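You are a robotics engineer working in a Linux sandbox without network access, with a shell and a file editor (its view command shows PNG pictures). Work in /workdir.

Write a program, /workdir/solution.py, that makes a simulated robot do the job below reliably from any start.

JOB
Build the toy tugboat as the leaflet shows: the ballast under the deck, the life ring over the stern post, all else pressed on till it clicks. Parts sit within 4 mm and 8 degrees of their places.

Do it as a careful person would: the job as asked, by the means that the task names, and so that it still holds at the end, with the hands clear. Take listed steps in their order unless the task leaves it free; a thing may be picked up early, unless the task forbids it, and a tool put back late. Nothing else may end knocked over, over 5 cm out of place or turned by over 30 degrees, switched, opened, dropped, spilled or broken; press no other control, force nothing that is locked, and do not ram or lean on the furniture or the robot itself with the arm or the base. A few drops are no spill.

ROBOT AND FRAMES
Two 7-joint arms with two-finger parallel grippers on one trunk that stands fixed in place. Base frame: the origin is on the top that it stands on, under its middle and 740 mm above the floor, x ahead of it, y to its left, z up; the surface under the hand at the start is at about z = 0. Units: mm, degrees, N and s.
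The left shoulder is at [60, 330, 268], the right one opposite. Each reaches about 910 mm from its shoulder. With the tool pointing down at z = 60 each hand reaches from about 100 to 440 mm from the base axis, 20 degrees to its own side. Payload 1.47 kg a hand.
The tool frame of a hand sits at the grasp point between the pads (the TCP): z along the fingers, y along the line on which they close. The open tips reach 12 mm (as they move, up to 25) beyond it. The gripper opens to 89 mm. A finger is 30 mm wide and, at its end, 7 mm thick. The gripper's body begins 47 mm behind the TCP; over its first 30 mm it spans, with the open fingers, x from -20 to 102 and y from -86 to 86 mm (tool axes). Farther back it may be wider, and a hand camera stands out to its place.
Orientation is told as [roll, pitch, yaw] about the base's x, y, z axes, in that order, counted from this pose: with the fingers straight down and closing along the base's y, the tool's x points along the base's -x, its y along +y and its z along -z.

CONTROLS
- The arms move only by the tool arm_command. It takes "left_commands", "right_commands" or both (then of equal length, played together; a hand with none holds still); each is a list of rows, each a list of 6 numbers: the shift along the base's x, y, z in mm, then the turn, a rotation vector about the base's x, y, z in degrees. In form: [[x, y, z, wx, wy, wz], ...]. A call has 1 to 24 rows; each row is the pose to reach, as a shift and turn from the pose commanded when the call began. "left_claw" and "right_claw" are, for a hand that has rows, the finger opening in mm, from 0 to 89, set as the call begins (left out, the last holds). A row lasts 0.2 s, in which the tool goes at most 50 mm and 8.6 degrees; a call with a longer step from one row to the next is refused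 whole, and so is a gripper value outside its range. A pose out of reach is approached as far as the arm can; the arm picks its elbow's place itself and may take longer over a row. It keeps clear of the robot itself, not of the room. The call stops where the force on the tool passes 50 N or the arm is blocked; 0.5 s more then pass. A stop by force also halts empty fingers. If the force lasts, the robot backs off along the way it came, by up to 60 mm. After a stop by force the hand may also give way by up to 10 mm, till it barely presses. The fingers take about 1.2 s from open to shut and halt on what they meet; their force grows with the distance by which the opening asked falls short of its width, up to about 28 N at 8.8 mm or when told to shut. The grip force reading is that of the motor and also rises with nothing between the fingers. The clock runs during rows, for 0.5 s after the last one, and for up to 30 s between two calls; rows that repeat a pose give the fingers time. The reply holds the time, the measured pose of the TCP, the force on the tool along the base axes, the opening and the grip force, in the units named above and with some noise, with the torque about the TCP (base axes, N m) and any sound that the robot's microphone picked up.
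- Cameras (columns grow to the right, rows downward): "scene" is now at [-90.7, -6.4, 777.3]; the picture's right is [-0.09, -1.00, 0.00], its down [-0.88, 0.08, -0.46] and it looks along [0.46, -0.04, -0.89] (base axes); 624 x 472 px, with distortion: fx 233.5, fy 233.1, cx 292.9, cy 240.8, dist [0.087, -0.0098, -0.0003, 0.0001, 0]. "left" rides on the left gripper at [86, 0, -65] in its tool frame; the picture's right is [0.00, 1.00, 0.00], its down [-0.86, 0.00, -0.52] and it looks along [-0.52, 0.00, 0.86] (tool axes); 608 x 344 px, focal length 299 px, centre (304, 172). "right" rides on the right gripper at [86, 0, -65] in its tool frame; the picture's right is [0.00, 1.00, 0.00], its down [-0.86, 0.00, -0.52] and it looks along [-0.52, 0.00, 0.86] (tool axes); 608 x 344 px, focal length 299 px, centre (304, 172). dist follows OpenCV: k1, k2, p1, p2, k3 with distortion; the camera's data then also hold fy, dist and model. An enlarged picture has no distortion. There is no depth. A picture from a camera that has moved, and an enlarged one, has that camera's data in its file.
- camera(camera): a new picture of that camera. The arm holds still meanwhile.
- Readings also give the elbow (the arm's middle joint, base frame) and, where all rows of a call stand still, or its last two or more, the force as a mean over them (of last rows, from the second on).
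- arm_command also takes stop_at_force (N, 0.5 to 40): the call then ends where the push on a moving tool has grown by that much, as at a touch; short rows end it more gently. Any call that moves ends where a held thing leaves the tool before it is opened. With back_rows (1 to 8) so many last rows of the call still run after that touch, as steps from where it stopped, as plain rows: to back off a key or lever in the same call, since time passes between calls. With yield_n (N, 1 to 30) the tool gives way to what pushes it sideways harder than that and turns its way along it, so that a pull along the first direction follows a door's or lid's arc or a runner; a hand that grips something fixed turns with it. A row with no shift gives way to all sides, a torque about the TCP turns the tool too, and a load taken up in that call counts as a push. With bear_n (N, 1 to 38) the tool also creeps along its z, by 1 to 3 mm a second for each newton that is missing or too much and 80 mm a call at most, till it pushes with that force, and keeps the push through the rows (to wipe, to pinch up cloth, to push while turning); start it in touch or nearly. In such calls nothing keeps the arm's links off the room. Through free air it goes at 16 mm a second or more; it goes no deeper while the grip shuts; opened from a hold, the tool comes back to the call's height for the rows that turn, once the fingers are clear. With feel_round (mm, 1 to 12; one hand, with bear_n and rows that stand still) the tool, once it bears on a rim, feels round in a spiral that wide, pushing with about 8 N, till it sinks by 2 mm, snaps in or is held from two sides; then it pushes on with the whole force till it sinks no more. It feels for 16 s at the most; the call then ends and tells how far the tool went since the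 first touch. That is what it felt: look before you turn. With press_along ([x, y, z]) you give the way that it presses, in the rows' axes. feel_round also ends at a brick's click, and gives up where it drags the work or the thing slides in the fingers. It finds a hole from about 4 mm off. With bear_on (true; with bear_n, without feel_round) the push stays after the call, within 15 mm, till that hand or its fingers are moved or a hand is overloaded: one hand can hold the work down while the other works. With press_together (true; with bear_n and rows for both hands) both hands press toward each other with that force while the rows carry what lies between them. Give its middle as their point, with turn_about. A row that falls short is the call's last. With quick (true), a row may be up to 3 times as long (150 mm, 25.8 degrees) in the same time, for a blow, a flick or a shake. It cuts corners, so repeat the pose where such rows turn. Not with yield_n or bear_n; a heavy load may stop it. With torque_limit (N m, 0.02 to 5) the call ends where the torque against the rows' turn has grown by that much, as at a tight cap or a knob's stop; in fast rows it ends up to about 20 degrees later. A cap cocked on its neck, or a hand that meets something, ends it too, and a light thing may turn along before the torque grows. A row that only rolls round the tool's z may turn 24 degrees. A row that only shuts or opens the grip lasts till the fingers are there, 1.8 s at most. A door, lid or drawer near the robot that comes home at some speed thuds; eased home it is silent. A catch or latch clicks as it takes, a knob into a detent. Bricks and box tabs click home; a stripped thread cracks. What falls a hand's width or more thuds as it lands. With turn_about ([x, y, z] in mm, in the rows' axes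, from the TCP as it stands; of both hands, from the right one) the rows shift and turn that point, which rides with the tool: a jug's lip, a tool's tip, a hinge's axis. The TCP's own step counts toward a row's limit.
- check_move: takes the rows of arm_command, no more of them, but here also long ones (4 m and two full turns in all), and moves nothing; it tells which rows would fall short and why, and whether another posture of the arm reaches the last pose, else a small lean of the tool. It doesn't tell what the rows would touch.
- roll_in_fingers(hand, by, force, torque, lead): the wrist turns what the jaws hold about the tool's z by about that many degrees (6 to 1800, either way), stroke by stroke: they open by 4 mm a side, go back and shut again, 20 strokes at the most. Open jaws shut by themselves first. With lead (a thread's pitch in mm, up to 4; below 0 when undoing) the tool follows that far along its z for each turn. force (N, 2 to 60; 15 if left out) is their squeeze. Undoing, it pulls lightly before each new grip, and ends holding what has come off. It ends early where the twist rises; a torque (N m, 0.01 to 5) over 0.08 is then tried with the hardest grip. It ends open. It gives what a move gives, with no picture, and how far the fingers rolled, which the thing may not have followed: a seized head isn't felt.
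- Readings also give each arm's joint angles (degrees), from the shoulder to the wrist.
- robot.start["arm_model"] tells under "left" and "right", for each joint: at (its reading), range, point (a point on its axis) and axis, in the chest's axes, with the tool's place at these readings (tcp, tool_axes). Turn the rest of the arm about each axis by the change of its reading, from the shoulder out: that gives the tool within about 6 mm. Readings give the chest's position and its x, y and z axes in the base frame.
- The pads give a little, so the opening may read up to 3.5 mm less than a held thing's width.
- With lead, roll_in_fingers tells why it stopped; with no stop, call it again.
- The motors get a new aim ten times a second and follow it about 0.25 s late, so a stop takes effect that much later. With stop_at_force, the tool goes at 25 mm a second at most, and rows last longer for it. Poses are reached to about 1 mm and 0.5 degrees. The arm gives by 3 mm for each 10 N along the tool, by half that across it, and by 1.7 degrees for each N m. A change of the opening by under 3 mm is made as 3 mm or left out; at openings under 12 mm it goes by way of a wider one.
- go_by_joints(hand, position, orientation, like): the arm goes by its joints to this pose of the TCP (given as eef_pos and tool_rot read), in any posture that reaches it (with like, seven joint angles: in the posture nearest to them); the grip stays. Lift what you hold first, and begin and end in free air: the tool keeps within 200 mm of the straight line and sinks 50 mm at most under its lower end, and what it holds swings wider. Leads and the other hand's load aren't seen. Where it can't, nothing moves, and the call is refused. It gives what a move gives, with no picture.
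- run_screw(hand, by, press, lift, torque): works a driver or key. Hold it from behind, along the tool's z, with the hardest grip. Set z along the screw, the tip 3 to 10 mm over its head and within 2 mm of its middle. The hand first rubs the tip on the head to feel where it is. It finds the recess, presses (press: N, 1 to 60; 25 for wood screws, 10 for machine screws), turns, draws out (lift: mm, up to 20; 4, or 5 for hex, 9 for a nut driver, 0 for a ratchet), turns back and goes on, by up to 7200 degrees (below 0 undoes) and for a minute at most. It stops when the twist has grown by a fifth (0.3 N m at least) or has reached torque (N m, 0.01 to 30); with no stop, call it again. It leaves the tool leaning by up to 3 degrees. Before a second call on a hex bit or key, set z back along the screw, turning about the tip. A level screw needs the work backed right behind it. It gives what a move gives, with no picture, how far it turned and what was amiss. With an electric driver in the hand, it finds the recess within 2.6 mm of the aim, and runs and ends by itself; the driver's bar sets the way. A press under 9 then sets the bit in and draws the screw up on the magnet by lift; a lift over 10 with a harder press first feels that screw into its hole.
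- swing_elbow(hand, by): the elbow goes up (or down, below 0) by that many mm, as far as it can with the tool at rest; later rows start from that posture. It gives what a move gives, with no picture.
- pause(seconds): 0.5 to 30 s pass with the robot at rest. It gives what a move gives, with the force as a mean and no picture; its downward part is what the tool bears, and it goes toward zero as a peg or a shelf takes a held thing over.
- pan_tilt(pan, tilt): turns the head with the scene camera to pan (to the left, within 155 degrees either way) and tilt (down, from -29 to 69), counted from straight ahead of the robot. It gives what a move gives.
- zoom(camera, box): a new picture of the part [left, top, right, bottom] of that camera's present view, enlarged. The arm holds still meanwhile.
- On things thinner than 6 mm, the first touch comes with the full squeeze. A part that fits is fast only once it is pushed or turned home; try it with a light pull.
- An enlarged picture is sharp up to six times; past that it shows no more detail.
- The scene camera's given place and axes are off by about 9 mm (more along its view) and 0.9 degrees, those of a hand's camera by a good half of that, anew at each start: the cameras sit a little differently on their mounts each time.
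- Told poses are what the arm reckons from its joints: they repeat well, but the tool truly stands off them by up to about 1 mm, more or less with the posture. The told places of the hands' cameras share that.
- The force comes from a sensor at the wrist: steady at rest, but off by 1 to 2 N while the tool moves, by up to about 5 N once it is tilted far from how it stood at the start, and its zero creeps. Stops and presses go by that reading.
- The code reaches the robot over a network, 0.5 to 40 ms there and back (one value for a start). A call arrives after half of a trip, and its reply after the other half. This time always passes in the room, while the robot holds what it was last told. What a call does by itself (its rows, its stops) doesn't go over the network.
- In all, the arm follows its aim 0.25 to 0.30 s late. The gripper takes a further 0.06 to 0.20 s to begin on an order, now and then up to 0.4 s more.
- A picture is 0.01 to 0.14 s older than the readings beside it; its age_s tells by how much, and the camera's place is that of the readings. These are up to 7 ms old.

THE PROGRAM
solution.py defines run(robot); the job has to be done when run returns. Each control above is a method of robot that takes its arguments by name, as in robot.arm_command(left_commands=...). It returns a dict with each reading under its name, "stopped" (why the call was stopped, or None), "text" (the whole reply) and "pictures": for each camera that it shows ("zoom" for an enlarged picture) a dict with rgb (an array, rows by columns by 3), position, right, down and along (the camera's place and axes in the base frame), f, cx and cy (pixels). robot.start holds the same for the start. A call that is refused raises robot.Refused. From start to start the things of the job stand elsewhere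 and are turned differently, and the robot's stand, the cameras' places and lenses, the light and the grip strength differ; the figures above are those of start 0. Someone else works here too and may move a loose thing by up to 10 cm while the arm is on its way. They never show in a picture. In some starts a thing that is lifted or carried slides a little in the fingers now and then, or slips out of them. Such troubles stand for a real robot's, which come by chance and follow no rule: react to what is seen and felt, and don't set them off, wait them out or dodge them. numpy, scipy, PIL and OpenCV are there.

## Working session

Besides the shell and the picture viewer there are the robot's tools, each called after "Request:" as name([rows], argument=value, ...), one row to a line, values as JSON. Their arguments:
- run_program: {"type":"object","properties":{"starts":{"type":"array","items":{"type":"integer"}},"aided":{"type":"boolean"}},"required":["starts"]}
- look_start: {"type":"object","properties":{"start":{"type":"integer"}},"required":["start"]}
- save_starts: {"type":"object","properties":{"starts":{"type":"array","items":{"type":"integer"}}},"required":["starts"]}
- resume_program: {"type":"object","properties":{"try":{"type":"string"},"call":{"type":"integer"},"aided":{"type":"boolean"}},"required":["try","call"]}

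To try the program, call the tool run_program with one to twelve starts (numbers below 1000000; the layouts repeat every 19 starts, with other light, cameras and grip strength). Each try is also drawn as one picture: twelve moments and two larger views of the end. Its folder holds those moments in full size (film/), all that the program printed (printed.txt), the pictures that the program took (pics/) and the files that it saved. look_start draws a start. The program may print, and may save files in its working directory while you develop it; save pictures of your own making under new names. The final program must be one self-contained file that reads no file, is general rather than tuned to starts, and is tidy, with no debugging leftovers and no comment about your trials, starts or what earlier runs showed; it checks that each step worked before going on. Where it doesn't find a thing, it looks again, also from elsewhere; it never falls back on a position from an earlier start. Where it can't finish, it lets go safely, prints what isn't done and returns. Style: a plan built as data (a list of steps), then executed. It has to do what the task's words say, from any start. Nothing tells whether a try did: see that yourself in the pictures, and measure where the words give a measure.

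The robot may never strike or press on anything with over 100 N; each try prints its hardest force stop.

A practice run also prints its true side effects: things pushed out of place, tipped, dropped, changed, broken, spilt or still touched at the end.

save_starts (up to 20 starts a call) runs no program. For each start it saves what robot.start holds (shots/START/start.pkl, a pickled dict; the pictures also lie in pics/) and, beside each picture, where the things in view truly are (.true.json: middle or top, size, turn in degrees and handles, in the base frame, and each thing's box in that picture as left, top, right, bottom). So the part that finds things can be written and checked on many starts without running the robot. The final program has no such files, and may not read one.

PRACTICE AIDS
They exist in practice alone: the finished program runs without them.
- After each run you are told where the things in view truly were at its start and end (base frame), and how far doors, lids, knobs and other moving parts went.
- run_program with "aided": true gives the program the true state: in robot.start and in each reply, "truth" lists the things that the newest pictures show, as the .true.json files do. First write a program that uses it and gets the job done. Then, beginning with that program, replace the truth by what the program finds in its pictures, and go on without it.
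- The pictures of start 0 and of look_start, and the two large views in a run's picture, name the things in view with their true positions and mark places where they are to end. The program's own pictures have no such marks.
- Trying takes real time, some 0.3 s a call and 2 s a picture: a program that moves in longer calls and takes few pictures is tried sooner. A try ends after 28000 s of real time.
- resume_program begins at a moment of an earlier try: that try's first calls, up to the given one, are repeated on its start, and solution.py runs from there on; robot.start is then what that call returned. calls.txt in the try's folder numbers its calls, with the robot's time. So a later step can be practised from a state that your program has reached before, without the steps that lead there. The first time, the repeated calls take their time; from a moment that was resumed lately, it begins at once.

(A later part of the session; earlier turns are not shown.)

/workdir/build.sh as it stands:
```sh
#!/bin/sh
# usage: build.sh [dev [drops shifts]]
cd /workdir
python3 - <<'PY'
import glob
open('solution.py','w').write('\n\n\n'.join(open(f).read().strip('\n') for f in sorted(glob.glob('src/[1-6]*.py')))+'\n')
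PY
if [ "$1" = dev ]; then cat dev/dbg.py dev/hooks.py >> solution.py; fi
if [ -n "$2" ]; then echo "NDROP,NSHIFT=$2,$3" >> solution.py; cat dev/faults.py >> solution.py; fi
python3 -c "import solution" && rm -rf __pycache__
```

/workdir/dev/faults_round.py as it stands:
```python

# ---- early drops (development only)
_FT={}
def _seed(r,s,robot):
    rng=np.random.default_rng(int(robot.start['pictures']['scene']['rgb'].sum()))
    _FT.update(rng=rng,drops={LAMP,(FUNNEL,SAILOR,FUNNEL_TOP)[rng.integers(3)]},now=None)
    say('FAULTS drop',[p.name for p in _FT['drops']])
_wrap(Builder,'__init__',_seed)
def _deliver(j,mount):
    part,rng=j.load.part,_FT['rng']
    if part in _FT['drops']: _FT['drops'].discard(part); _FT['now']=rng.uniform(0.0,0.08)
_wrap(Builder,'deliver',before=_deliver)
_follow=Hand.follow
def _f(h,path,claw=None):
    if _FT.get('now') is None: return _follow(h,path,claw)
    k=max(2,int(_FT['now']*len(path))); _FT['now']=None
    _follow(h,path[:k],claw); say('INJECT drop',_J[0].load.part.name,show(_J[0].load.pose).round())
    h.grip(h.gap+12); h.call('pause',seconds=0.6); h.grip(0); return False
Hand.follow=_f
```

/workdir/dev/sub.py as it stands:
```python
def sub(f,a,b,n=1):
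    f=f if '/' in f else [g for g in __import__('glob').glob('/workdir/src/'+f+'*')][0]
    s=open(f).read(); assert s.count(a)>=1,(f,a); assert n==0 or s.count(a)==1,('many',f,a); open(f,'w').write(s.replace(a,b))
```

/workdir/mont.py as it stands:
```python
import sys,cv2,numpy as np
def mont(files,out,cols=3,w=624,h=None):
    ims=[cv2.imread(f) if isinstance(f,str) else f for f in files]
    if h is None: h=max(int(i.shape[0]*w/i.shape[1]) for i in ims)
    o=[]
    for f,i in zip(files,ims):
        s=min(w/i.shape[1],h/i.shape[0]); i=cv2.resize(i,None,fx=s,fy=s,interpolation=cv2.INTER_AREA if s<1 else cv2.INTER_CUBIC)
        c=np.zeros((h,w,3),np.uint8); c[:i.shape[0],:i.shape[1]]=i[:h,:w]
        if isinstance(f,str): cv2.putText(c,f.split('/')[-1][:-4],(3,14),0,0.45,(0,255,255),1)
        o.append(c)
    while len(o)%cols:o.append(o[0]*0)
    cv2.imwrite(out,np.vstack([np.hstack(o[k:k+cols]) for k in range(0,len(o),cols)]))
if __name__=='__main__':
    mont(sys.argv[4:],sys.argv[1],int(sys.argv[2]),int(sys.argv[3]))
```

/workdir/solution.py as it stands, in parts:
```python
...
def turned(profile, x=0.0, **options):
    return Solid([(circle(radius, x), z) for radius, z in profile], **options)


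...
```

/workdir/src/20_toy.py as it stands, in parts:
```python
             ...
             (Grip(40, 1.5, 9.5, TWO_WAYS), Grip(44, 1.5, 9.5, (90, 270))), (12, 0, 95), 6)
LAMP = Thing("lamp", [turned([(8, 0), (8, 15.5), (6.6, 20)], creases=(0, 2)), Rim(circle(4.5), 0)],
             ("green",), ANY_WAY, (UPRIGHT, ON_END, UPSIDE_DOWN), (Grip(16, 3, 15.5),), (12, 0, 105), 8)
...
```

View /tmp/m.png

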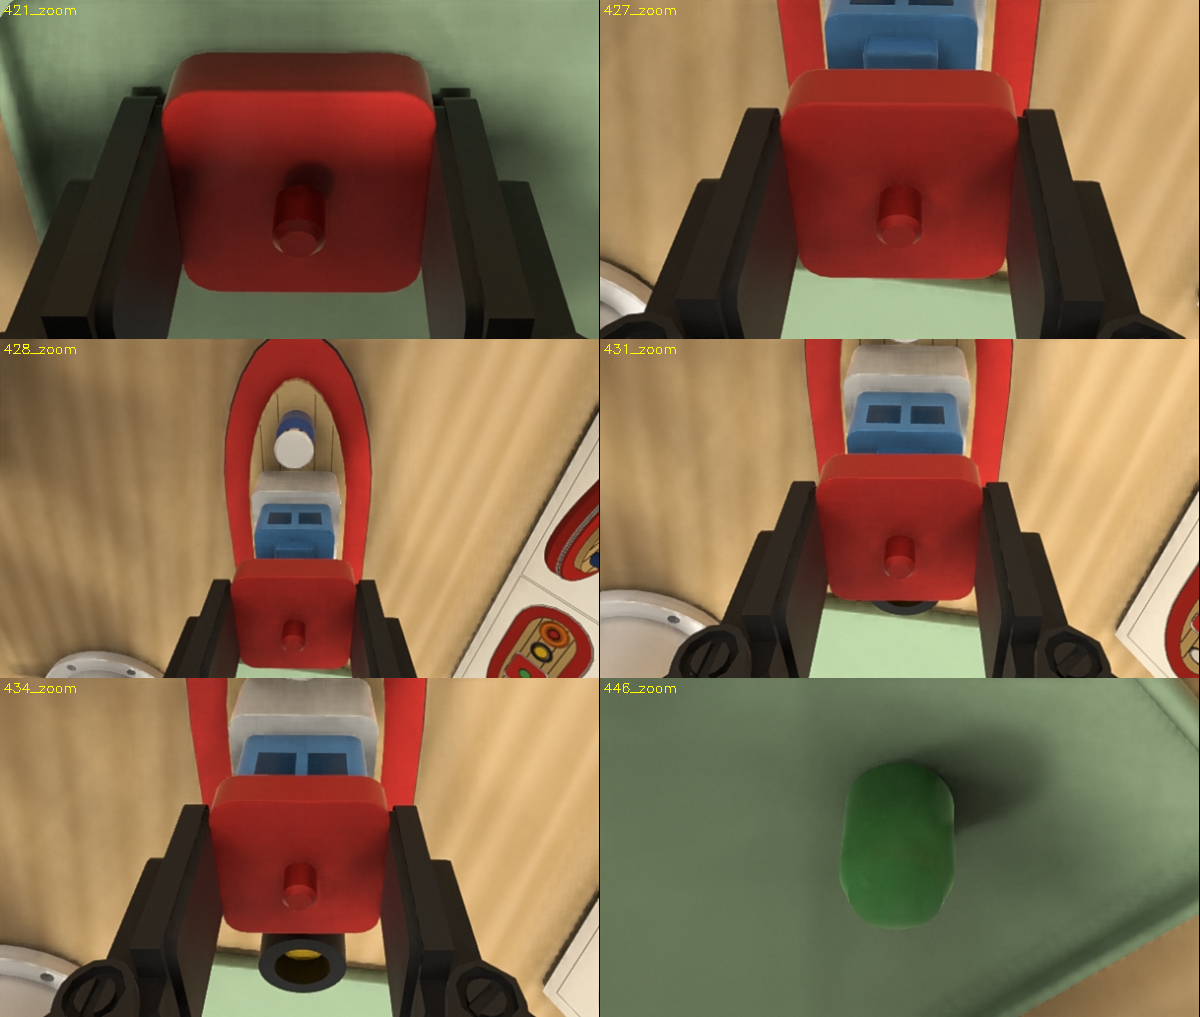

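```bash
cd /workdir; ls runs/038_start1922/pics | grep -E '^(4[5-9]|5[0-1]).*png' | tr '\n' ' '; python3 mont.py /tmp/m.png 3 500 $(ls runs/038_start1922/pics/4[6-9]*_zoom.png | head -9)
```

```text
451_zoom.png 463_right.png 466_zoom.png 467_right.png 471_zoom.png 472_right.png 475_zoom.png 476_right.png 482_right.png 483_zoom.png 486_zoom.png 488_zoom.png 499_right.png 503_zoom.png 504_right.png 507_zoom.png 508_right.png 511_zoom.png 512_right.png 519_right.png 
```

View /tmp/m.png

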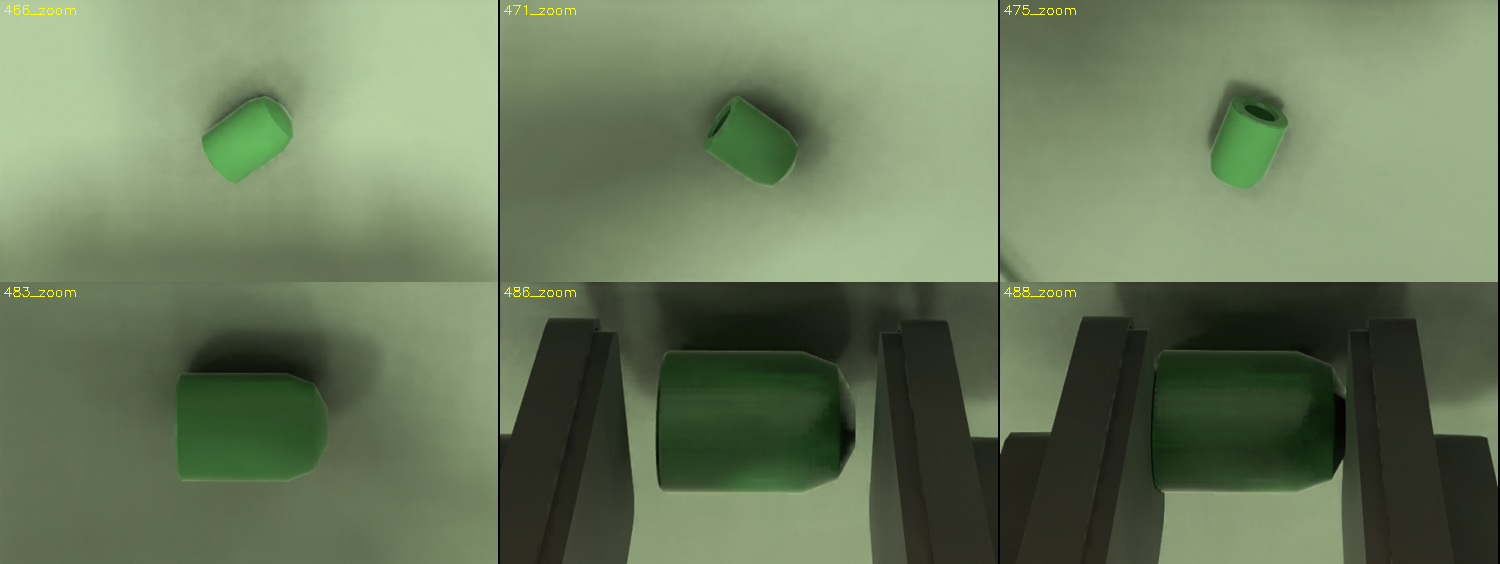

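```bash
cd /workdir; python3 - <<'E'
exec(open('dev/sub.py').read())
sub('20','''turned([(8, 0), (8, 15.5), (6.6, 20)], creases=(0, 2))''','''turned([(8, 0), (8, 15.5), (6.4, 20), (3, 22)], creases=(0, 2))''')
E
grep -n "^LAMP" -A1 src/20_toy.py; ./build.sh dev && cat dev/faults_round.py >> solution.py; python3 -c "import solution"; rm -rf __pycache__; python3 dev/lint.py | tail -5
```

```text
93:LAMP = Thing("lamp", [turned([(8, 0), (8, 15.5), (6.4, 20), (3, 22)], creases=(0, 2)), Rim(circle(4.5), 0)],
94-             ("green",), ANY_WAY, (UPRIGHT, ON_END, UPSIDE_DOWN), (Grip(16, 3, 15.5),), (12, 0, 105), 8)
unused local _seed r
unused local _deliver mount
shadow outline keep
unused const LOG
undefined set()
```

Request:
run_program(starts=[1922,1926,1924,1923], aided=true)

```text
start 1922: the program ran to its end; ended at 917 s after 588 calls; force stops 0; side effects: none; picture: runs/039_start1922/film.png
truly, at the start (base frame, mm): tugboat hull middle [229.0, -81.0, 33.0], turned 96.0 degrees; ballast block middle [211.0, 270.0, 13.0], turned -91.0 degrees; life ring middle [209.0, 193.0, 9.0], turned -91.0 degrees; tugboat deck middle [289.0, 204.0, 15.0], turned -91.0 degrees; tugboat cabin middle [294.0, -306.0, 20.0], turned -93.0 degrees; wheelhouse middle [289.0, -380.0, 19.0], turned -93.0 degrees; wheelhouse roof middle [285.0, -452.0, 13.0], turned -93.0 degrees; roof lamp middle [203.0, -445.0, 15.0], turned -93.0 degrees; tugboat funnel middle [212.0, -301.0, 29.0], turned -93.0 degrees; funnel top middle [207.0, -373.0, 11.0], turned -93.0 degrees; toy sailor middle [208.0, 133.0, 22.0], turned -91.0 degrees; tugboat leaflet middle [494.0, -56.0, 133.0], turned -90.0 degrees
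truly, at the end (base frame, mm): tugboat hull middle [229.0, -82.0, 33.0], turned 97.0 degrees; life ring middle [237.0, -148.0, 50.0], turned -85.0 degrees; tugboat deck middle [229.0, -85.0, 47.0], turned 97.0 degrees; tugboat cabin middle [228.0, -73.0, 61.0], turned -83.0 degrees; wheelhouse middle [228.0, -73.0, 86.0], turned 97.0 degrees; wheelhouse roof middle [228.0, -73.0, 104.0], turned 97.0 degrees; roof lamp middle [175.0, -78.0, 8.0], turned 93.0 degrees; tugboat funnel middle [233.0, -116.0, 70.0], turned -57.0 degrees; funnel top middle [233.0, -116.0, 94.0], turned -31.0 degrees; toy sailor middle [222.0, -27.0, 63.0], turned 97.0 degrees; yellow t-shirt middle [309.0, 449.0, 42.0], its own corners (two of the hem, then the upper outer ends) [[309.0, 523.0, 5.0], [323.0, 450.0, 5.0], [216.0, 396.0, 5.0], [394.0, 499.0, 5.0]], the middle of its top edge [300.0, 370.0, 11.0], 19% lying open
[917 #588] Gave up at the step 'mount'. Not on the boat: lamp.

start 1926: the program ran to its end; ended at 824 s after 552 calls; force stops 0; side effects: none; picture: runs/039_start1926/film.png
truly, at the start (base frame, mm): tugboat hull middle [267.0, -94.0, 33.0], turned -173.0 degrees; ballast block middle [259.0, 285.0, 13.0], turned -98.0 degrees; life ring middle [248.0, 209.0, 9.0], turned -98.0 degrees; tugboat deck middle [329.0, 211.0, 15.0], turned -98.0 degrees; tugboat cabin middle [331.0, -267.0, 20.0], turned -89.0 degrees; wheelhouse middle [332.0, -341.0, 19.0], turned -89.0 degrees; wheelhouse roof middle [333.0, -413.0, 13.0], turned -89.0 degrees; tugboat funnel middle [249.0, -268.0, 29.0], turned -89.0 degrees; funnel top middle [250.0, -340.0, 11.0], turned -89.0 degrees; toy sailor middle [240.0, 150.0, 22.0], turned -98.0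 degrees; tugboat leaflet middle [532.0, -163.0, 133.0], turned -90.0 degrees; cabin tray middle [292.0, -340.0, 6.0], turned -89.0 degrees; deck tray middle [292.0, 215.0, 6.0], turned -98.0 degrees
truly, at the end (base frame, mm): tugboat hull middle [269.0, -98.0, 33.0], turned -172.0 degrees; life ring middle [334.0, -89.0, 50.0], turned -152.0 degrees; tugboat deck middle [272.0, -97.0, 47.0], turned -173.0 degrees; tugboat cabin middle [259.0, -99.0, 61.0], turned -172.0 degrees; wheelhouse middle [259.0, -99.0, 86.0], turned 8.0 degrees; wheelhouse roof middle [259.0, -99.0, 104.0], turned 8.0 degrees; roof lamp middle [259.0, -99.0, 117.0], turned -34.0 degrees; tugboat funnel middle [303.0, -93.0, 70.0], turned -5.0 degrees; funnel top middle [303.0, -93.0, 94.0], turned -52.0 degrees; toy sailor middle [213.0, -105.0, 63.0], turned -173.0 degrees; yellow t-shirt middle [359.0, 500.0, 42.0], its own corners (two of the hem, then the upper outer ends) [[359.0, 573.0, 5.0], [373.0, 500.0, 5.0], [265.0, 446.0, 5.0], [444.0, 549.0, 5.0]], the middle of its top edge [350.0, 420.0, 11.0], 19% lying open; small washing basket middle [360.0, 500.0, 43.0], turned -180.0 degrees
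[824 #552] The tugboat is built.

start 1924: the program ran to its end; ended at 678 s after 485 calls; force stops 0; side effects: none; picture: runs/039_start1924/film.png
truly, at the start (base frame, mm): tugboat hull middle [305.0, 139.0, 33.0], turned 116.0 degrees; ballast block middle [601.0, 454.0, 13.0], turned -131.0 degrees; life ring middle [551.0, 396.0, 9.0], turned -131.0 degrees; tugboat deck middle [620.0, 353.0, 15.0], turned -131.0 degrees; tugboat cabin middle [263.0, -6.0, 20.0], turned -135.0 degrees; wheelhouse middle [211.0, -58.0, 19.0], turned -135.0 degrees; wheelhouse roof middle [160.0, -109.0, 13.0], turned -135.0 degrees; roof lamp middle [103.0, -50.0, 15.0], turned -135.0 degrees; tugboat funnel middle [205.0, 52.0, 29.0], turned -135.0 degrees; funnel top middle [154.0, 1.0, 11.0], turned -135.0 degrees; toy sailor middle [511.0, 351.0, 22.0], turned -131.0 degrees; tugboat leaflet middle [608.0, 79.0, 133.0], turned -131.0 degrees; deck tray middle [590.0, 377.0, 6.0], turned -131.0 degrees; cabin tray middle [184.0, -28.0, 6.0], turned -135.0 degrees
truly, at the end (base frame, mm): tugboat hull middle [300.0, 138.0, 33.0], turned 117.0 degrees; life ring middle [330.0, 79.0, 50.0], turned 166.0 degrees; tugboat deck middle [301.0, 135.0, 47.0], turned 117.0 degrees; tugboat cabin middle [295.0, 147.0, 61.0], turned -63.0 degrees; wheelhouse middle [295.0, 147.0, 86.0], turned -63.0 degrees; wheelhouse roof middle [295.0, 147.0, 104.0], turned -63.0 degrees; roof lamp middle [295.0, 147.0, 117.0], turned -103.0 degrees; tugboat funnel middle [315.0, 107.0, 70.0], turned -108.0 degrees; funnel top middle [315.0, 107.0, 94.0], turned -125.0 degrees; toy sailor middle [275.0, 188.0, 63.0], turned 116.0 degrees
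[678 #485] The tugboat is built.

start 1923: the program ran to its end; ended at 1123 s after 815 calls; force stops 0; side effects: none; picture: runs/039_start1923/film.png
truly, at the start (base frame, mm): tugboat hull middle [196.0, -100.0, 33.0], turned -83.0 degrees; ballast block middle [194.0, 268.0, 13.0], turned -84.0 degrees; life ring middle [202.0, 192.0, 9.0], turned -84.0 degrees; tugboat deck middle [280.0, 212.0, 15.0], turned -84.0 degrees; tugboat cabin middle [268.0, -277.0, 20.0], turned -84.0 degrees; wheelhouse middle [275.0, -350.0, 19.0], turned -84.0 degrees; wheelhouse roof middle [282.0, -422.0, 13.0], turned -84.0 degrees; roof lamp middle [201.0, -428.0, 15.0], turned -84.0 degrees; tugboat funnel middle [186.0, -285.0, 29.0], turned -84.0 degrees; funnel top middle [193.0, -356.0, 11.0], turned -84.0 degrees; toy sailor middle [208.0, 132.0, 22.0], turned -84.0 degrees; tugboat leaflet middle [484.0, -76.0, 133.0], turned -93.0 degrees; deck tray middle [243.0, 208.0, 6.0], turned -84.0 degrees; cabin tray middle [235.0, -352.0, 6.0], turned -84.0 degrees
truly, at the end (base frame, mm): tugboat hull middle [193.0, -98.0, 33.0], turned -83.0 degrees; life ring middle [184.0, -33.0, 50.0], turned -77.0 degrees; tugboat deck middle [192.0, -95.0, 47.0], turned -83.0 degrees; tugboat cabin middle [194.0, -108.0, 61.0], turned -83.0 degrees; wheelhouse middle [194.0, -108.0, 86.0], turned 97.0 degrees; wheelhouse roof middle [194.0, -108.0, 104.0], turned 97.0 degrees; roof lamp middle [133.0, -384.0, 8.0], turned -127.0 degrees; tugboat funnel middle [188.0, -64.0, 70.0], turned 2.0 degrees; funnel top middle [188.0, -64.0, 94.0], turned 28.0 degrees; toy sailor middle [200.0, -153.0, 63.0], turned -82.0 degrees; yellow t-shirt middle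 [309.0, 450.0, 42.0], its own corners (two of the hem, then the upper outer ends) [[309.0, 523.0, 5.0], [323.0, 450.0, 5.0], [215.0, 396.0, 5.0], [394.0, 499.0, 5.0]], the middle of its top edge [300.0, 370.0, 11.0], 19% lying open
[1123 #815] Gave up at the step 'mount'. Not on the boat: lamp.
```

```bash
cd /workdir; for s in 1922 1923; do echo "=== $s"; grep -v "cannot " runs/039_start$s/trace.txt | awk '/INJECT drop lamp/{f=1} f' | cut -c1-190 | head -110; done
```

```text
=== 1922
[ 562.9 #407] INJECT drop lamp [ 203. -419.  131.    7.    0.]
[ 564.0 #408]     right {}  [ 205.  -421.5  161.7] F [ 0.9  0.  -0.1] gap 28.0 ['heard: thud']
[ 569.0 #411] PRINT Setback: the lamp slipped out of the fingers.
[ 570.8 #413]       at right [165. -32. 262.  15. -15.  -0.] [ -7. -91. -14. 165. -16.  91.   6.]
[ 572.7 #415]   notice lamp[ 342. -219.    8.   45.   90.]
[ 576.9 #418]       at right [307.  27. 131. -80. -15.   0.] [ -1. -30.  39. 159.   5.  45.  84.]
[ 581.6 #424]       at right [284.  22. 132.  -0. -15.   0.] [ 22. -43.  -0. 174.  -0.  33.   1.]
[ 586.4 #430]       at right [315.  23. 134.  74.  -0.  -0.] [ 43. -24. -20. 156. -11.  48. -66.]
[ 586.4 #432]   examine lamp lead [ 350. -212.    8.] -> [ 350.3 -211.9    8. ] [51.3 90. ] 0.97 3 ([352.0, -211.0, 8.0], -45.0, 90)
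[ 603.5 #435]       at right [380. -80. 350.   0.   1.  -0.] [-30. -26. -39. 115. -16.  86.  15.]
[ 605.2 #436]   unwound right [-30. -26. -39. 115. -16.  86.  15.] [-78. -19.  -2. 116.  -1.  83.   1.]
[ 605.2 #438] == lamp left [613. -61.  30. -74.   0.  -0.] w 16 top 350.0
[ 617.6 #442]   elbow left [ 24.  49.  52.  88. -42.  64. -50.] [ 45.  38.  21.  89. -16.  56. -64.] 1.1 1.3
[ 617.6 #442]       at left [613. -61.  90. -73.   0.  -0.] [ 45.  38.  21.  89. -16.  56. -64.]
[ 617.6 #444]   locate lamp [ 343.95 -217.44    8.     50.04   90.  ] 0.95 ([352.0, -211.0, 8.0], -45.0, 90)
[ 627.2 #450]   held lamp [ 344.02 -217.04 -142.33] [0.97, 0.99] gap 15.6
[ 634.7 #453]       at left [576. -66. 161.  20.  -0.   0.] [59. 24.  8. 97. -4. 59. 23.]
[ 634.7 #453]   put down [ 307.78 -207.78    8.    135.     90.  ]
[ 634.7 #454]   slip lamp [-0. -0. -0. -0.  0.  0.] 1.0
[ 641.0 #456]     left {'stop_at_force': 3} stop [ 295.5 -195.3   30.1] F [0.5 0.2 0.8] gap 15.6 []
[ 656.2 #462]   elbow left [  4. -48. -54. 113. -37.  98.  36.] [-50. -21. -24. 116.  -8.  84.   8.] 1.0 1.6
[ 656.2 #462]       at left [380.  80. 349.   0.  -0.  -0.] [-50. -21. -24. 116.  -8.  84.   8.]
[ 656.2 #468] == lamp left [572. -66.  29.  21.  -8.   0.] w 16 top 349.0
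[ 665.8 #471]       at left [572. -66.  89.  21.  -8.   0.] [-62. -42. 122. 108.  44.  48.  -6.]
[ 665.8 #473]   locate lamp [ 308.43 -207.96    8.    138.39   90.  ] 1.0 ([300.0, -202.0, 8.0], 45.0, 90)
[ 675.0 #479]   held lamp [ 309.2  -207.99 -111.14] [0.94, 0.92] gap 15.6
[ 684.2 #483]       at left [425. -65. 156. 118.  82.   0.] [-90. -31. 118. 139.  94. 110.  24.]
[ 684.2 #483]   insert lamp [425. -65. 127. 115.  82.  -2.] [-90. -31. 118. 139.  94. 110.  24.]
[ 685.9 #486]   slip lamp [ 0.   -0.    0.09  0.    0.    0.  ] 0.94
[ 685.9 #487]   hull [227.16 -89.19 103.29] [0.4, 0.29, 0.33] ([227.0, -82.0, 33.0], 98.0, 0)
[ 685.9 #487] PRINT Setback: the hull isn't where it was.
[ 695.9 #491]   elbow left [ -5. -41.  60. 130.  45.  63. -34.] [ 35. -20.  30. 133.  14.  50. -10.] 0.4 1.4
[ 695.9 #491]       at left [443. -68. 262.  -0. -15.   0.] [ 35. -20.  30. 133.  14.  50. -10.]
[ 695.9 #492]   notice hull[228. -83.   0.  97.   0.]
[ 709.6 #495]       at left [424. -65. 157. 116.  82.  -2.] [ 10.  17.  22. 139.  78.  80.  26.]
[ 709.6 #495]   insert lamp [424. -65. 127. 115.  82.  -2.] [ 10.  17.  22. 139.  78.  80.  26.]
[ 711.0 #498]   slip lamp [ 0.  0. -0.  0.  0.  0.] 0.94
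[ 711.0 #499]   hull [228.44 -82.75  96.92] [0.31, 0.24, 0.23] ([227.0, -82.0, 33.0], 98.0, 0)
[ 711.0 #499] PRINT Setback: the hull isn't where it was.
[ 720.1 #502]       at left [442. -68. 261.  -0. -15.   0.] [ 33. -20.  32. 133.  15.  50. -12.]
[ 720.1 #503]   notice hull[227. -82.   0.  97.   0.]
[ 734.2 #506]       at left [423. -65. 157. 116.  82.  -2.] [  8.  17.  24. 140.  78.  80.  26.]
[ 734.2 #506]   insert lamp [424. -65. 127. 115.  82.  -2.] [  8.  17.  24. 140.  78.  80.  26.]
[ 735.7 #509]   slip lamp [-0.    0.   -0.01  0.    0.    0.  ] 0.94
[ 735.7 #510]   hull [228.34 -82.56  96.92] [0.4, 0.33, 0.34] ([227.0, -82.0, 33.0], 98.0, 0)
[ 735.7 #510] PRINT Setback: the hull isn't where it was.
[ 744.5 #513]       at left [442. -68. 262.   0. -15.   0.] [ 31. -21.  34. 133.  16.  50. -12.]
[ 744.5 #514]   notice hull[227. -83.   0.  97.   0.]
[ 758.7 #517]       at left [424. -65. 157. 116.  82.  -2.] [  3.  18.  29. 139.  77.  78.  26.]
[ 758.7 #517]   insert lamp [424. -65. 127. 115.  82.  -2.] [  3.  18.  29. 139.  77.  78.  26.]
[ 760.1 #520]   slip lamp [ 0.  0. -0.  0.  0.  0.] 0.96
[ 760.1 #521]   hull [226.91 -91.63 107.24] [0.28, 0.21, 0.25] ([227.0, -82.0, 33.0], 98.0, 0)
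[ 760.1 #521] PRINT Setback: the hull isn't where it was.
[ 769.3 #524]       at left [442. -68. 262.  -0. -15.   0.] [ 28. -22.  37. 133.  18.  51. -14.]
[ 769.3 #525]   notice hull[228. -83.   0.  97.   0.]
[ 783.6 #528]       at left [424. -65. 157. 115.  82.  -3.] [ -2.  19.  34. 140.  76.  76.  26.]
[ 783.6 #528]   insert lamp [424. -65. 127. 115.  82.  -2.] [ -2.  19.  34. 140.  76.  76.  26.]
[ 785.0 #531]   slip lamp [-0.   -0.   -0.01  0.    0.    0.  ] 0.95
[ 785.0 #532]   hull [228.55 -81.79  96.78] [0.54, 0.45, 0.47] ([227.0, -82.0, 33.0], 98.0, 0)
[ 785.0 #532] PRINT Setback: the hull isn't where it was.
[ 794.4 #535]       at left [442. -68. 262.  -0. -15.   0.] [ 22. -23.  41. 133.  21.  52. -16.]
[ 794.4 #536]   notice hull[227. -83.   0.  97.   0.]
[ 809.6 #539]       at left [424. -65. 156. 114.  82.  -4.] [ -8.  20.  41. 140.  75.  74.  27.]
[ 809.6 #539]   insert lamp [424. -65. 127. 115.  82.  -2.] [ -8.  20.  41. 140.  75.  74.  27.]
[ 811.0 #542]   slip lamp [ 0. -0. -0.  0.  0.  0.] 0.95
[ 811.0 #543]   hull [226.99 -90.95 106.14] [0.35, 0.25, 0.29] ([227.0, -82.0, 33.0], 98.0, 0)
[ 811.0 #543] PRINT Setback: the hull isn't where it was.
[ 820.7 #546]       at left [442. -68. 261.  -0. -15.   0.] [ 18. -25.  45. 132.  24.  52. -18.]
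[ 820.7 #547]   notice hull[227. -83.   0.  97.   0.]
[ 835.8 #550]       at left [424. -65. 157. 115.  82.  -3.] [-16.  23.  49. 140.  73.  70.  28.]
[ 835.8 #550]   insert lamp [424. -65. 127. 115.  82.  -2.] [-16.  23.  49. 140.  73.  70.  28.]
[ 837.2 #553]   slip lamp [-0.  0.  0.  0.  0.  0.] 0.94
[ 837.2 #554]   hull [228.03 -83.52  97.15] [0.38, 0.21, 0.28] ([227.0, -82.0, 33.0], 98.0, 0)
[ 837.2 #554] PRINT Setback: the hull isn't where it was.
[ 846.7 #557]       at left [442. -68. 262.   0. -15.   0.] [ 13. -27.  49. 132.  27.  54. -20.]
[ 846.7 #558]   notice hull[227. -82.   0.  97.   0.]
[ 862.0 #561]       at left [424. -65. 157. 116.  82.  -2.] [-27.  29.  61. 140.  68.  64.  30.]
[ 862.0 #561]   insert lamp [424. -65. 127. 115.  82.  -2.] [-27.  29.  61. 140.  68.  64.  30.]
[ 863.5 #564]   slip lamp [-0. -0.  0.  0.  0. -0.] 0.94
[ 863.5 #565]   hull [226.85 -91.92 107.18] [0.29, 0.24, 0.26] ([227.0, -82.0, 33.0], 98.0, 0)
[ 863.5 #565] PRINT Setback: the hull isn't where it was.
[ 871.9 #568]       at left [442. -68. 262.   0. -15.  -0.] [  8. -30.  52. 132.  31.  56. -23.]
[ 871.9 #569]   notice hull[227. -82.   0.  97.   0.]
[ 886.8 #572]       at left [423. -65. 156. 116.  82.  -2.] [-89. -31. 117. 139.  94. 110.  24.]
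[ 886.8 #572]   insert lamp [424. -65. 127. 115.  82.  -2.] [-89. -31. 117. 139.  94. 110.  24.]
[ 888.2 #575]   slip lamp [ 0.    0.   -0.02  0.    0.   -0.  ] 0.94
[ 888.2 #576]   hull [228.37 -83.32  97.16] [0.4, 0.27, 0.28] ([227.0, -82.0, 33.0], 98.0, 0)
[ 888.2 #576] PRINT Setback: the hull isn't where it was.
[ 899.5 #580]       at left [427. -74. 111. 103.   0.   0.] [ 21.   4.  53. 136.  -4.  42. 106.]
[ 904.8 #581]     left {'stop_at_force': 3} stop [181.2 -80.1  67. ] F [0.9 0.3 0.4] gap 15.6 []
[ 915.6 #587]   elbow left [  9. -52. -54. 112. -40. 102.  39.] [-42. -23. -30. 116. -11.  84.  10.] 0.8 1.5
[ 915.6 #587]       at left [380.  80. 350.  -0.  -0.   0.] [-42. -23. -30. 116. -11.  84.  10.]
[ 917.2 #588]   unwound left [-42. -23. -30. 116. -11.  84.  10.] [-77. -19.  -2. 116.  -1.  83.   1.]
[ 917.2 #588] PRINT Gave up at the step 'mount'. Not on the boat: lamp.
[ 917.2 #588] end, real 3350
[ 917.2 #588] peak MB 234
=== 1923
[ 598.4 #422] INJECT drop lamp [ 202. -427.  131.    1.    0.]
[ 599.6 #423]     right {}  [ 205.1 -428.1  161.2] F [ 0.7  0.2 -0.4] gap 28.1 ['heard: thud']
[ 604.4 #426] PRINT Setback: the lamp slipped out of the fingers.
[ 606.0 #428]       at right [168. -34. 262.  -0. -15.  -0.] [-22. -88.  -6. 165.  -9.  88.  11.]
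[ 608.2 #430]   notice lamp[ 136. -384.    0.    0.    0.]
[ 614.5 #433]   elbow right [ 12. -87. -35. 155. -24.  99. -56.] [-35. -66. -13. 157.   3.  90. -97.] 0.4 1.6
[ 614.5 #433]       at right [171. -35. 262.  91. -15.  -0.] [-35. -66. -13. 157.   3.  90. -97.]
[ 614.5 #434]   notice lamp[ 144. -389.    8.  150.   90.]
[ 621.9 #437]   elbow right [-55. -73.  25. 156.   9.  91.  78.] [-29. -65.  10. 157.  -6.  90.  99.] 0.1 1.2
[ 621.9 #437]       at right [172. -33. 262. -91. -15.   0.] [-29. -65.  10. 157.  -6.  90.  99.]
[ 621.9 #438]   notice lamp[ 145. -389.    8.  150.   90.]
[ 626.0 #440]       at right [270. -30. 401.   0. -25.  -0.] [  4. -64. -15. 139. -24.  81.  24.]
[ 628.3 #443]       at right [470.   5. 399.  -0. -25.  -0.] [ 30. -22. -20. 118. -11.  58.   8.]
[ 630.9 #446]       at right [329.  55. 400.  -0. -25.  -0.] [ 53. -48.   1. 136.   1.  67.  -1.]
[ 633.0 #449]       at right [250.  15. 400.  -0. -25.   0.] [ 31. -65.  -7. 142. -11.  79.  12.]
[ 639.8 #453]   elbow right [  1. -44. -53. 114. -34.  96.  33.] [-48. -22. -26. 116.  -9.  84.   9.] 1.1 1.6
[ 639.8 #453]       at right [381. -80. 349.   0.  -0.   0.] [-48. -22. -26. 116.  -9.  84.   9.]
[ 641.1 #454]   unwound right [-48. -22. -26. 116.  -9.  84.   9.] [-78. -19.  -2. 116.  -1.  83.   0.]
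[ 644.9 #457]       at left [270.  30. 400.   0. -25.   0.] [-51. -62.  10. 140.  15.  77. -15.]
[ 648.0 #460]       at left [469.  -5. 400.  -0. -25.  -0.] [-41. -27.  36. 117.  22.  61. -17.]
[ 652.8 #464]   elbow left [ -2. -60.  28. 133.  40.  83. -36.] [ 34. -50.  12. 136.  15.  69. -14.] 1.1 1.5
[ 652.8 #464]       at left [330. -55. 400.  -0. -25.   0.] [ 34. -50.  12. 136.  15.  69. -14.]
[ 655.0 #467]       at left [250. -15. 400.  -0. -25.  -0.] [ 13. -64.   1. 142.   2.  77.  -2.]
[ 655.0 #468]   notice lamp[ 136. -384.    0.    0.    0.]
[ 655.0 #468] PRINT Setback: the lamp is nowhere to be seen.
[ 660.9 #470]       at left [380.  80. 350.  -0.   0.  -0.] [-23. -28. -44. 115. -19.  87.  18.]
[ 663.0 #471]   unwound left [-23. -28. -44. 115. -19.  87.  18.] [-78. -19.  -2. 116.  -1.  83.   1.]
[ 665.5 #473]       at right [168. -34. 262.  -0. -15.  -0.] [-49. -88.   7. 165.  10.  88. -13.]
[ 665.5 #474]   notice lamp[ 136. -384.    0.    0.    0.]
[ 671.4 #477]   elbow right [-15. -72. -24. 156.  -8.  91. -80.] [-38. -65. -11. 156.   5.  90. -99.] 0.6 1.2
[ 671.4 #477]       at right [172. -35. 262.  91. -15.   0.] [-38. -65. -11. 156.   5.  90. -99.]
[ 671.4 #478]   notice lamp[ 143. -392.    8.  135.   90.]
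[ 679.0 #481]   elbow right [-56. -73.  25. 156.  10.  91.  78.] [-30. -65.  11. 157.  -5.  90.  99.] 0.3 1.3
[ 679.0 #481]       at right [171. -33. 262. -91. -15.   0.] [-30. -65.  11. 157.  -5.  90.  99.]
[ 679.0 #482]   notice lamp[ 145. -389.    8.  150.   90.]
[ 683.4 #484]       at right [270. -30. 400.   0. -25.  -0.] [  3. -64. -14. 140. -23.  80.  24.]
[ 685.7 #487]       at right [471.   5. 400.  -0. -25.  -0.] [ 28. -22. -19. 118. -10.  58.   8.]
[ 688.3 #490]       at right [330.  55. 400.  -0. -25.  -0.] [ 54. -48.   1. 136.   1.  67.  -1.]
[ 690.4 #493]       at right [249.  15. 400.  -0. -25.   0.] [ 31. -65.  -6. 142. -11.  79.  12.]
[ 697.2 #497]   elbow right [  0. -44. -54. 113. -34.  95.  32.] [-45. -22. -28. 116. -10.  84.  10.] 1.7 1.5
[ 697.2 #497]       at right [380. -80. 350.   0.   0.   0.] [-45. -22. -28. 116. -10.  84.  10.]
[ 698.6 #498]   unwound right [-45. -22. -28. 116. -10.  84.  10.] [-77. -19.  -2. 116.  -1.  83.   1.]
[ 701.0 #500]       at left [269.  30. 400.   0. -25.   0.] [-51. -62.  10. 140.  14.  77. -14.]
[ 703.3 #503]       at left [470.  -5. 401.  -0. -25.   0.] [-41. -26.  36. 117.  22.  61. -16.]
[ 707.3 #507]   elbow left [ -3. -61.  28. 133.  40.  83. -37.] [ 37. -49.  10. 136.  12.  68. -12.] 1.2 1.4
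[ 707.3 #507]       at left [330. -55. 399.  -1. -25.   0.] [ 37. -49.  10. 136.  12.  68. -12.]
[ 709.5 #510]       at left [250. -15. 400.  -0. -25.  -0.] [ 16. -64.  -1. 142.  -0.  77.   0.]
[ 709.5 #511]   notice lamp[ 136. -384.    0.    0.    0.]
[ 709.5 #511] PRINT Setback: the lamp is nowhere to be seen.
[ 714.9 #513]       at left [380.  80. 350.   0.   0.  -0.] [-18. -31. -46. 115. -22.  88.  21.]
[ 717.7 #514]   unwound left [-18. -31. -46. 115. -22.  88.  21.] [-77. -19.  -2. 116.  -1.  83.   1.]
[ 720.1 #516]       at right [169. -34. 262.  -0. -15.  -0.] [-49. -87.   6. 165.  10.  88. -12.]
[ 720.1 #517]   notice lamp[ 136. -384.    0.    0.    0.]
[ 725.6 #520]   elbow right [-15. -71. -24. 156.  -8.  91. -80.] [-38. -65. -11. 156.   5.  90. -99.] 0.3 1.2
[ 725.6 #520]       at right [172. -35. 262.  91. -15.   0.] [-38. -65. -11. 156.   5.  90. -99.]
[ 725.6 #521]   notice lamp[ 143. -392.    8.  135.   90.]
[ 733.0 #524]   elbow right [-56. -73.  26. 156.  10.  91.  77.] [-30. -65.  10. 157.  -5.  90.  99.] 0.3 1.2
[ 733.0 #524]       at right [172. -33. 262. -91. -15.   0.] [-30. -65.  10. 157.  -5.  90.  99.]
[ 733.0 #525]   notice lamp[ 145. -389.    8.  150.   90.]
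[ 737.2 #527]       at right [270. -30. 400.   0. -25.  -0.] [  3. -64. -14. 140. -23.  80.  24.]
[ 739.5 #530]       at right [470.   5. 400.  -0. -25.  -0.] [ 28. -22. -19. 118. -10.  58.   8.]
[ 742.2 #533]       at right [330.  55. 400.   0. -25.  -1.] [ 53. -48.   1. 136.   1.  67.  -1.]
[ 744.3 #536]       at right [249.  15. 400.  -0. -25.   0.] [ 31. -65.  -6. 142. -11.  79.  12.]
[ 750.8 #540]   elbow right [ -0. -44. -53. 113. -34.  95.  32.] [-48. -22. -26. 116.  -9.  84.   8.] 1.1 1.5
[ 750.8 #540]       at right [380. -80. 350.   0.   0.   0.] [-48. -22. -26. 116.  -9.  84.   8.]
[ 752.2 #541]   unwound right [-48. -22. -26. 116.  -9.  84.   8.] [-77. -19.  -2. 116.  -1.  83.   1.]
[ 754.8 #543]       at left [269.  30. 400.   0. -25.  -0.] [-50. -62.   9. 140.  14.  77. -14.]
[ 757.2 #546]       at left [470.  -5. 401.  -0. -25.   0.] [-42. -27.  36. 117.  22.  61. -17.]
[ 761.9 #550]   elbow left [ -2. -60.  28. 133.  40.  82. -36.] [ 34. -50.  12. 136.  15.  69. -13.] 0.4 1.4
[ 761.9 #550]       at left [330. -55. 400.   0. -25.   0.] [ 34. -50.  12. 136.  15.  69. -13.]
[ 764.7 #553]       at left [250. -15. 400.   0. -25.  -0.] [ 13. -64.   1. 142.   1.  77.  -1.]
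[ 764.7 #554]   notice lamp[ 136. -384.    0.    0.    0.]
[ 764.7 #554] PRINT Setback: the lamp is nowhere to be seen.
[ 770.9 #556]       at left [380.  80. 350.  -0.   0.   0.] [-22. -29. -44. 115. -20.  87.  19.]
[ 772.8 #557]   unwound left [-22. -29. -44. 115. -20.  87.  19.] [-77. -19.  -2. 116.  -1.  83.   1.]
[ 775.3 #559]       at right [168. -34. 261.  -0. -15.   0.] [-49. -88.   6. 165.  10.  88. -12.]
[ 775.3 #560]   notice lamp[ 136. -384.    0.    0.    0.]
[ 781.2 #563]   elbow right [-15. -72. -24. 156.  -8.  91. -80.] [-38. -65. -11. 157.   5.  90. -99.] 0.2 1.2
[ 781.2 #563]       at right [171. -35. 262.  91. -15.  -0.] [-38. -65. -11. 157.   5.  90. -99.]
[ 781.2 #564]   notice lamp[ 143. -392.    8.  135.   90.]
[ 788.9 #567]   elbow right [-56. -73.  26. 156.  10.  91.  77.] [-30. -65.  11. 157.  -5.  90.  98.] 0.5 1.3
[ 788.9 #567]       at right [172. -33. 262. -91. -15.   0.] [-30. -65.  11. 157.  -5.  90.  98.]
[ 788.9 #568]   notice lamp[ 145. -389.    8.  150.   90.]
[ 792.9 #570]       at right [270. -30. 400.  -0. -25.   0.] [  3. -64. -14. 139. -23.  80.  23.]
[ 795.2 #573]       at right [470.   5. 400.  -0. -25.   0.] [ 28. -22. -18. 118. -10.  58.   8.]
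[ 797.9 #576]       at right [330.  55. 401.  -0. -25.  -0.] [ 53. -48.   1. 136.   1.  67.  -1.]
[ 800.1 #579]       at right [250.  15. 400.  -0. -25.   0.] [ 31. -65.  -6. 142. -11.  79.  12.]
[ 806.8 #583]   elbow right [ -0. -44. -53. 113. -34.  95.  32.] [-44. -22. -29. 116. -11.  84.  10.] 1.2 1.5
[ 806.8 #583]       at right [380. -80. 350.   0.  -0.   0.] [-44. -22. -29. 116. -11.  84.  10.]
[ 808.3 #584]   unwound right [-44. -22. -29. 116. -11.  84.  10.] [-78. -19.  -2. 116.  -0.  83.   0.]
[ 810.8 #586]       at left [269.  30. 401.   0. -25.  -0.] [-51. -62.   9. 140.  15.  77. -14.]
[ 813.9 #589]       at left [469.  -5. 400.   0. -25.  -0.] [-40. -26.  35. 117.  22.  61. -16.]
[ 818.7 #593]   elbow left [ -3. -60.  28. 133.  40.  83. -37.] [ 34. -49.  12. 136.  15.  69. -14.] 0.4 1.5
[ 818.7 #593]       at left [330. -55. 400.  -0. -25.   0.] [ 34. -49.  12. 136.  15.  69. -14.]
[ 821.5 #596]       at left [250. -15. 400.   0. -25.  -0.] [ 13. -64.   1. 142.   2.  78.  -1.]
[ 821.5 #597]   notice lamp[ 136. -385.    0.    0.    0.]
[ 821.5 #597] PRINT Setback: the lamp is nowhere to be seen.
[ 827.7 #599]       at left [380.  80. 350.  -0.  -0.  -0.] [-22. -29. -44. 115. -20.  87.  19.]
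[ 829.5 #600]   unwound left [-22. -29. -44. 115. -20.  87.  19.] [-77. -19.  -2. 116.  -1.  83.   1.]
[ 832.0 #602]       at right [168. -34. 261.  -0. -15.  -0.] [-48. -88.   6. 165.  10.  88. -12.]
[ 832.0 #603]   notice lamp[ 136. -384.    0.    0.    0.]
[ 838.0 #606]   elbow right [-15. -72. -24. 156.  -8.  91. -80.] [-39. -65. -11. 157.   5.  90. -99.] 0.2 1.2
[ 838.0 #606]       at right [172. -35. 262.  91. -15.  -0.] [-39. -65. -11. 157.   5.  90. -99.]
[ 838.0 #607]   notice lamp[ 144. -389.    8.  150.   90.]
[ 845.8 #610]   elbow right [-56. -73.  25. 156.  10.  91.  77.] [-30. -65.  10. 157.  -6.  90.  99.] 0.3 1.3
[ 845.8 #610]       at right [172. -33. 262. -91. -15.  -0.] [-30. -65.  10. 157.  -6.  90.  99.]
[ 845.8 #611]   notice lamp[ 143. -391.    8.  135.   90.]
[ 850.4 #613]       at right [270. -30. 400.   0. -25.  -0.] [  3. -64. -14. 140. -23.  80.  23.]
[ 853.5 #616]       at right [469.   5. 401.  -0. -25.  -0.] [ 28. -22. -18. 118. -10.  58.   8.]
[ 856.8 #619]       at right [331.  55. 400.   0. -25.   0.] [ 53. -48.   1. 136.   2.  67.  -1.]
```

```bash
cd /workdir; ls runs/039_start1922/pics | grep -E '^(5[0-9]).*png' | tr '\n' ' '; sed -n '483,492p' runs/039_start1922/calls.txt;  python3 mont.py /tmp/m.png 3 500 $(ls runs/039_start1922/pics/5[3-6]*.png | head -9)
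```

```text
516_left.png 517_zoom.png 520_zoom.png 522_zoom.png 531_zoom.png 532_zoom.png 537_left.png 543_zoom.png 544_zoom.png 549_left.png 555_zoom.png 556_zoom.png 560_left.png 567_zoom.png 568_zoom.png 572_left.png 578_zoom.png 579_zoom.png 583_left.png 590_zoom.png 591_zoom.png 595_left.png 483 684.2 s arm_command
484 684.4 s check_move
485 685.9 s arm_command
486 685.9 s zoom
487 686.2 s zoom
488 688.8 s check_move
489 689.8 s arm_command
490 694.5 s arm_command
491 695.9 s swing_elbow
492 696.0 s camera
```

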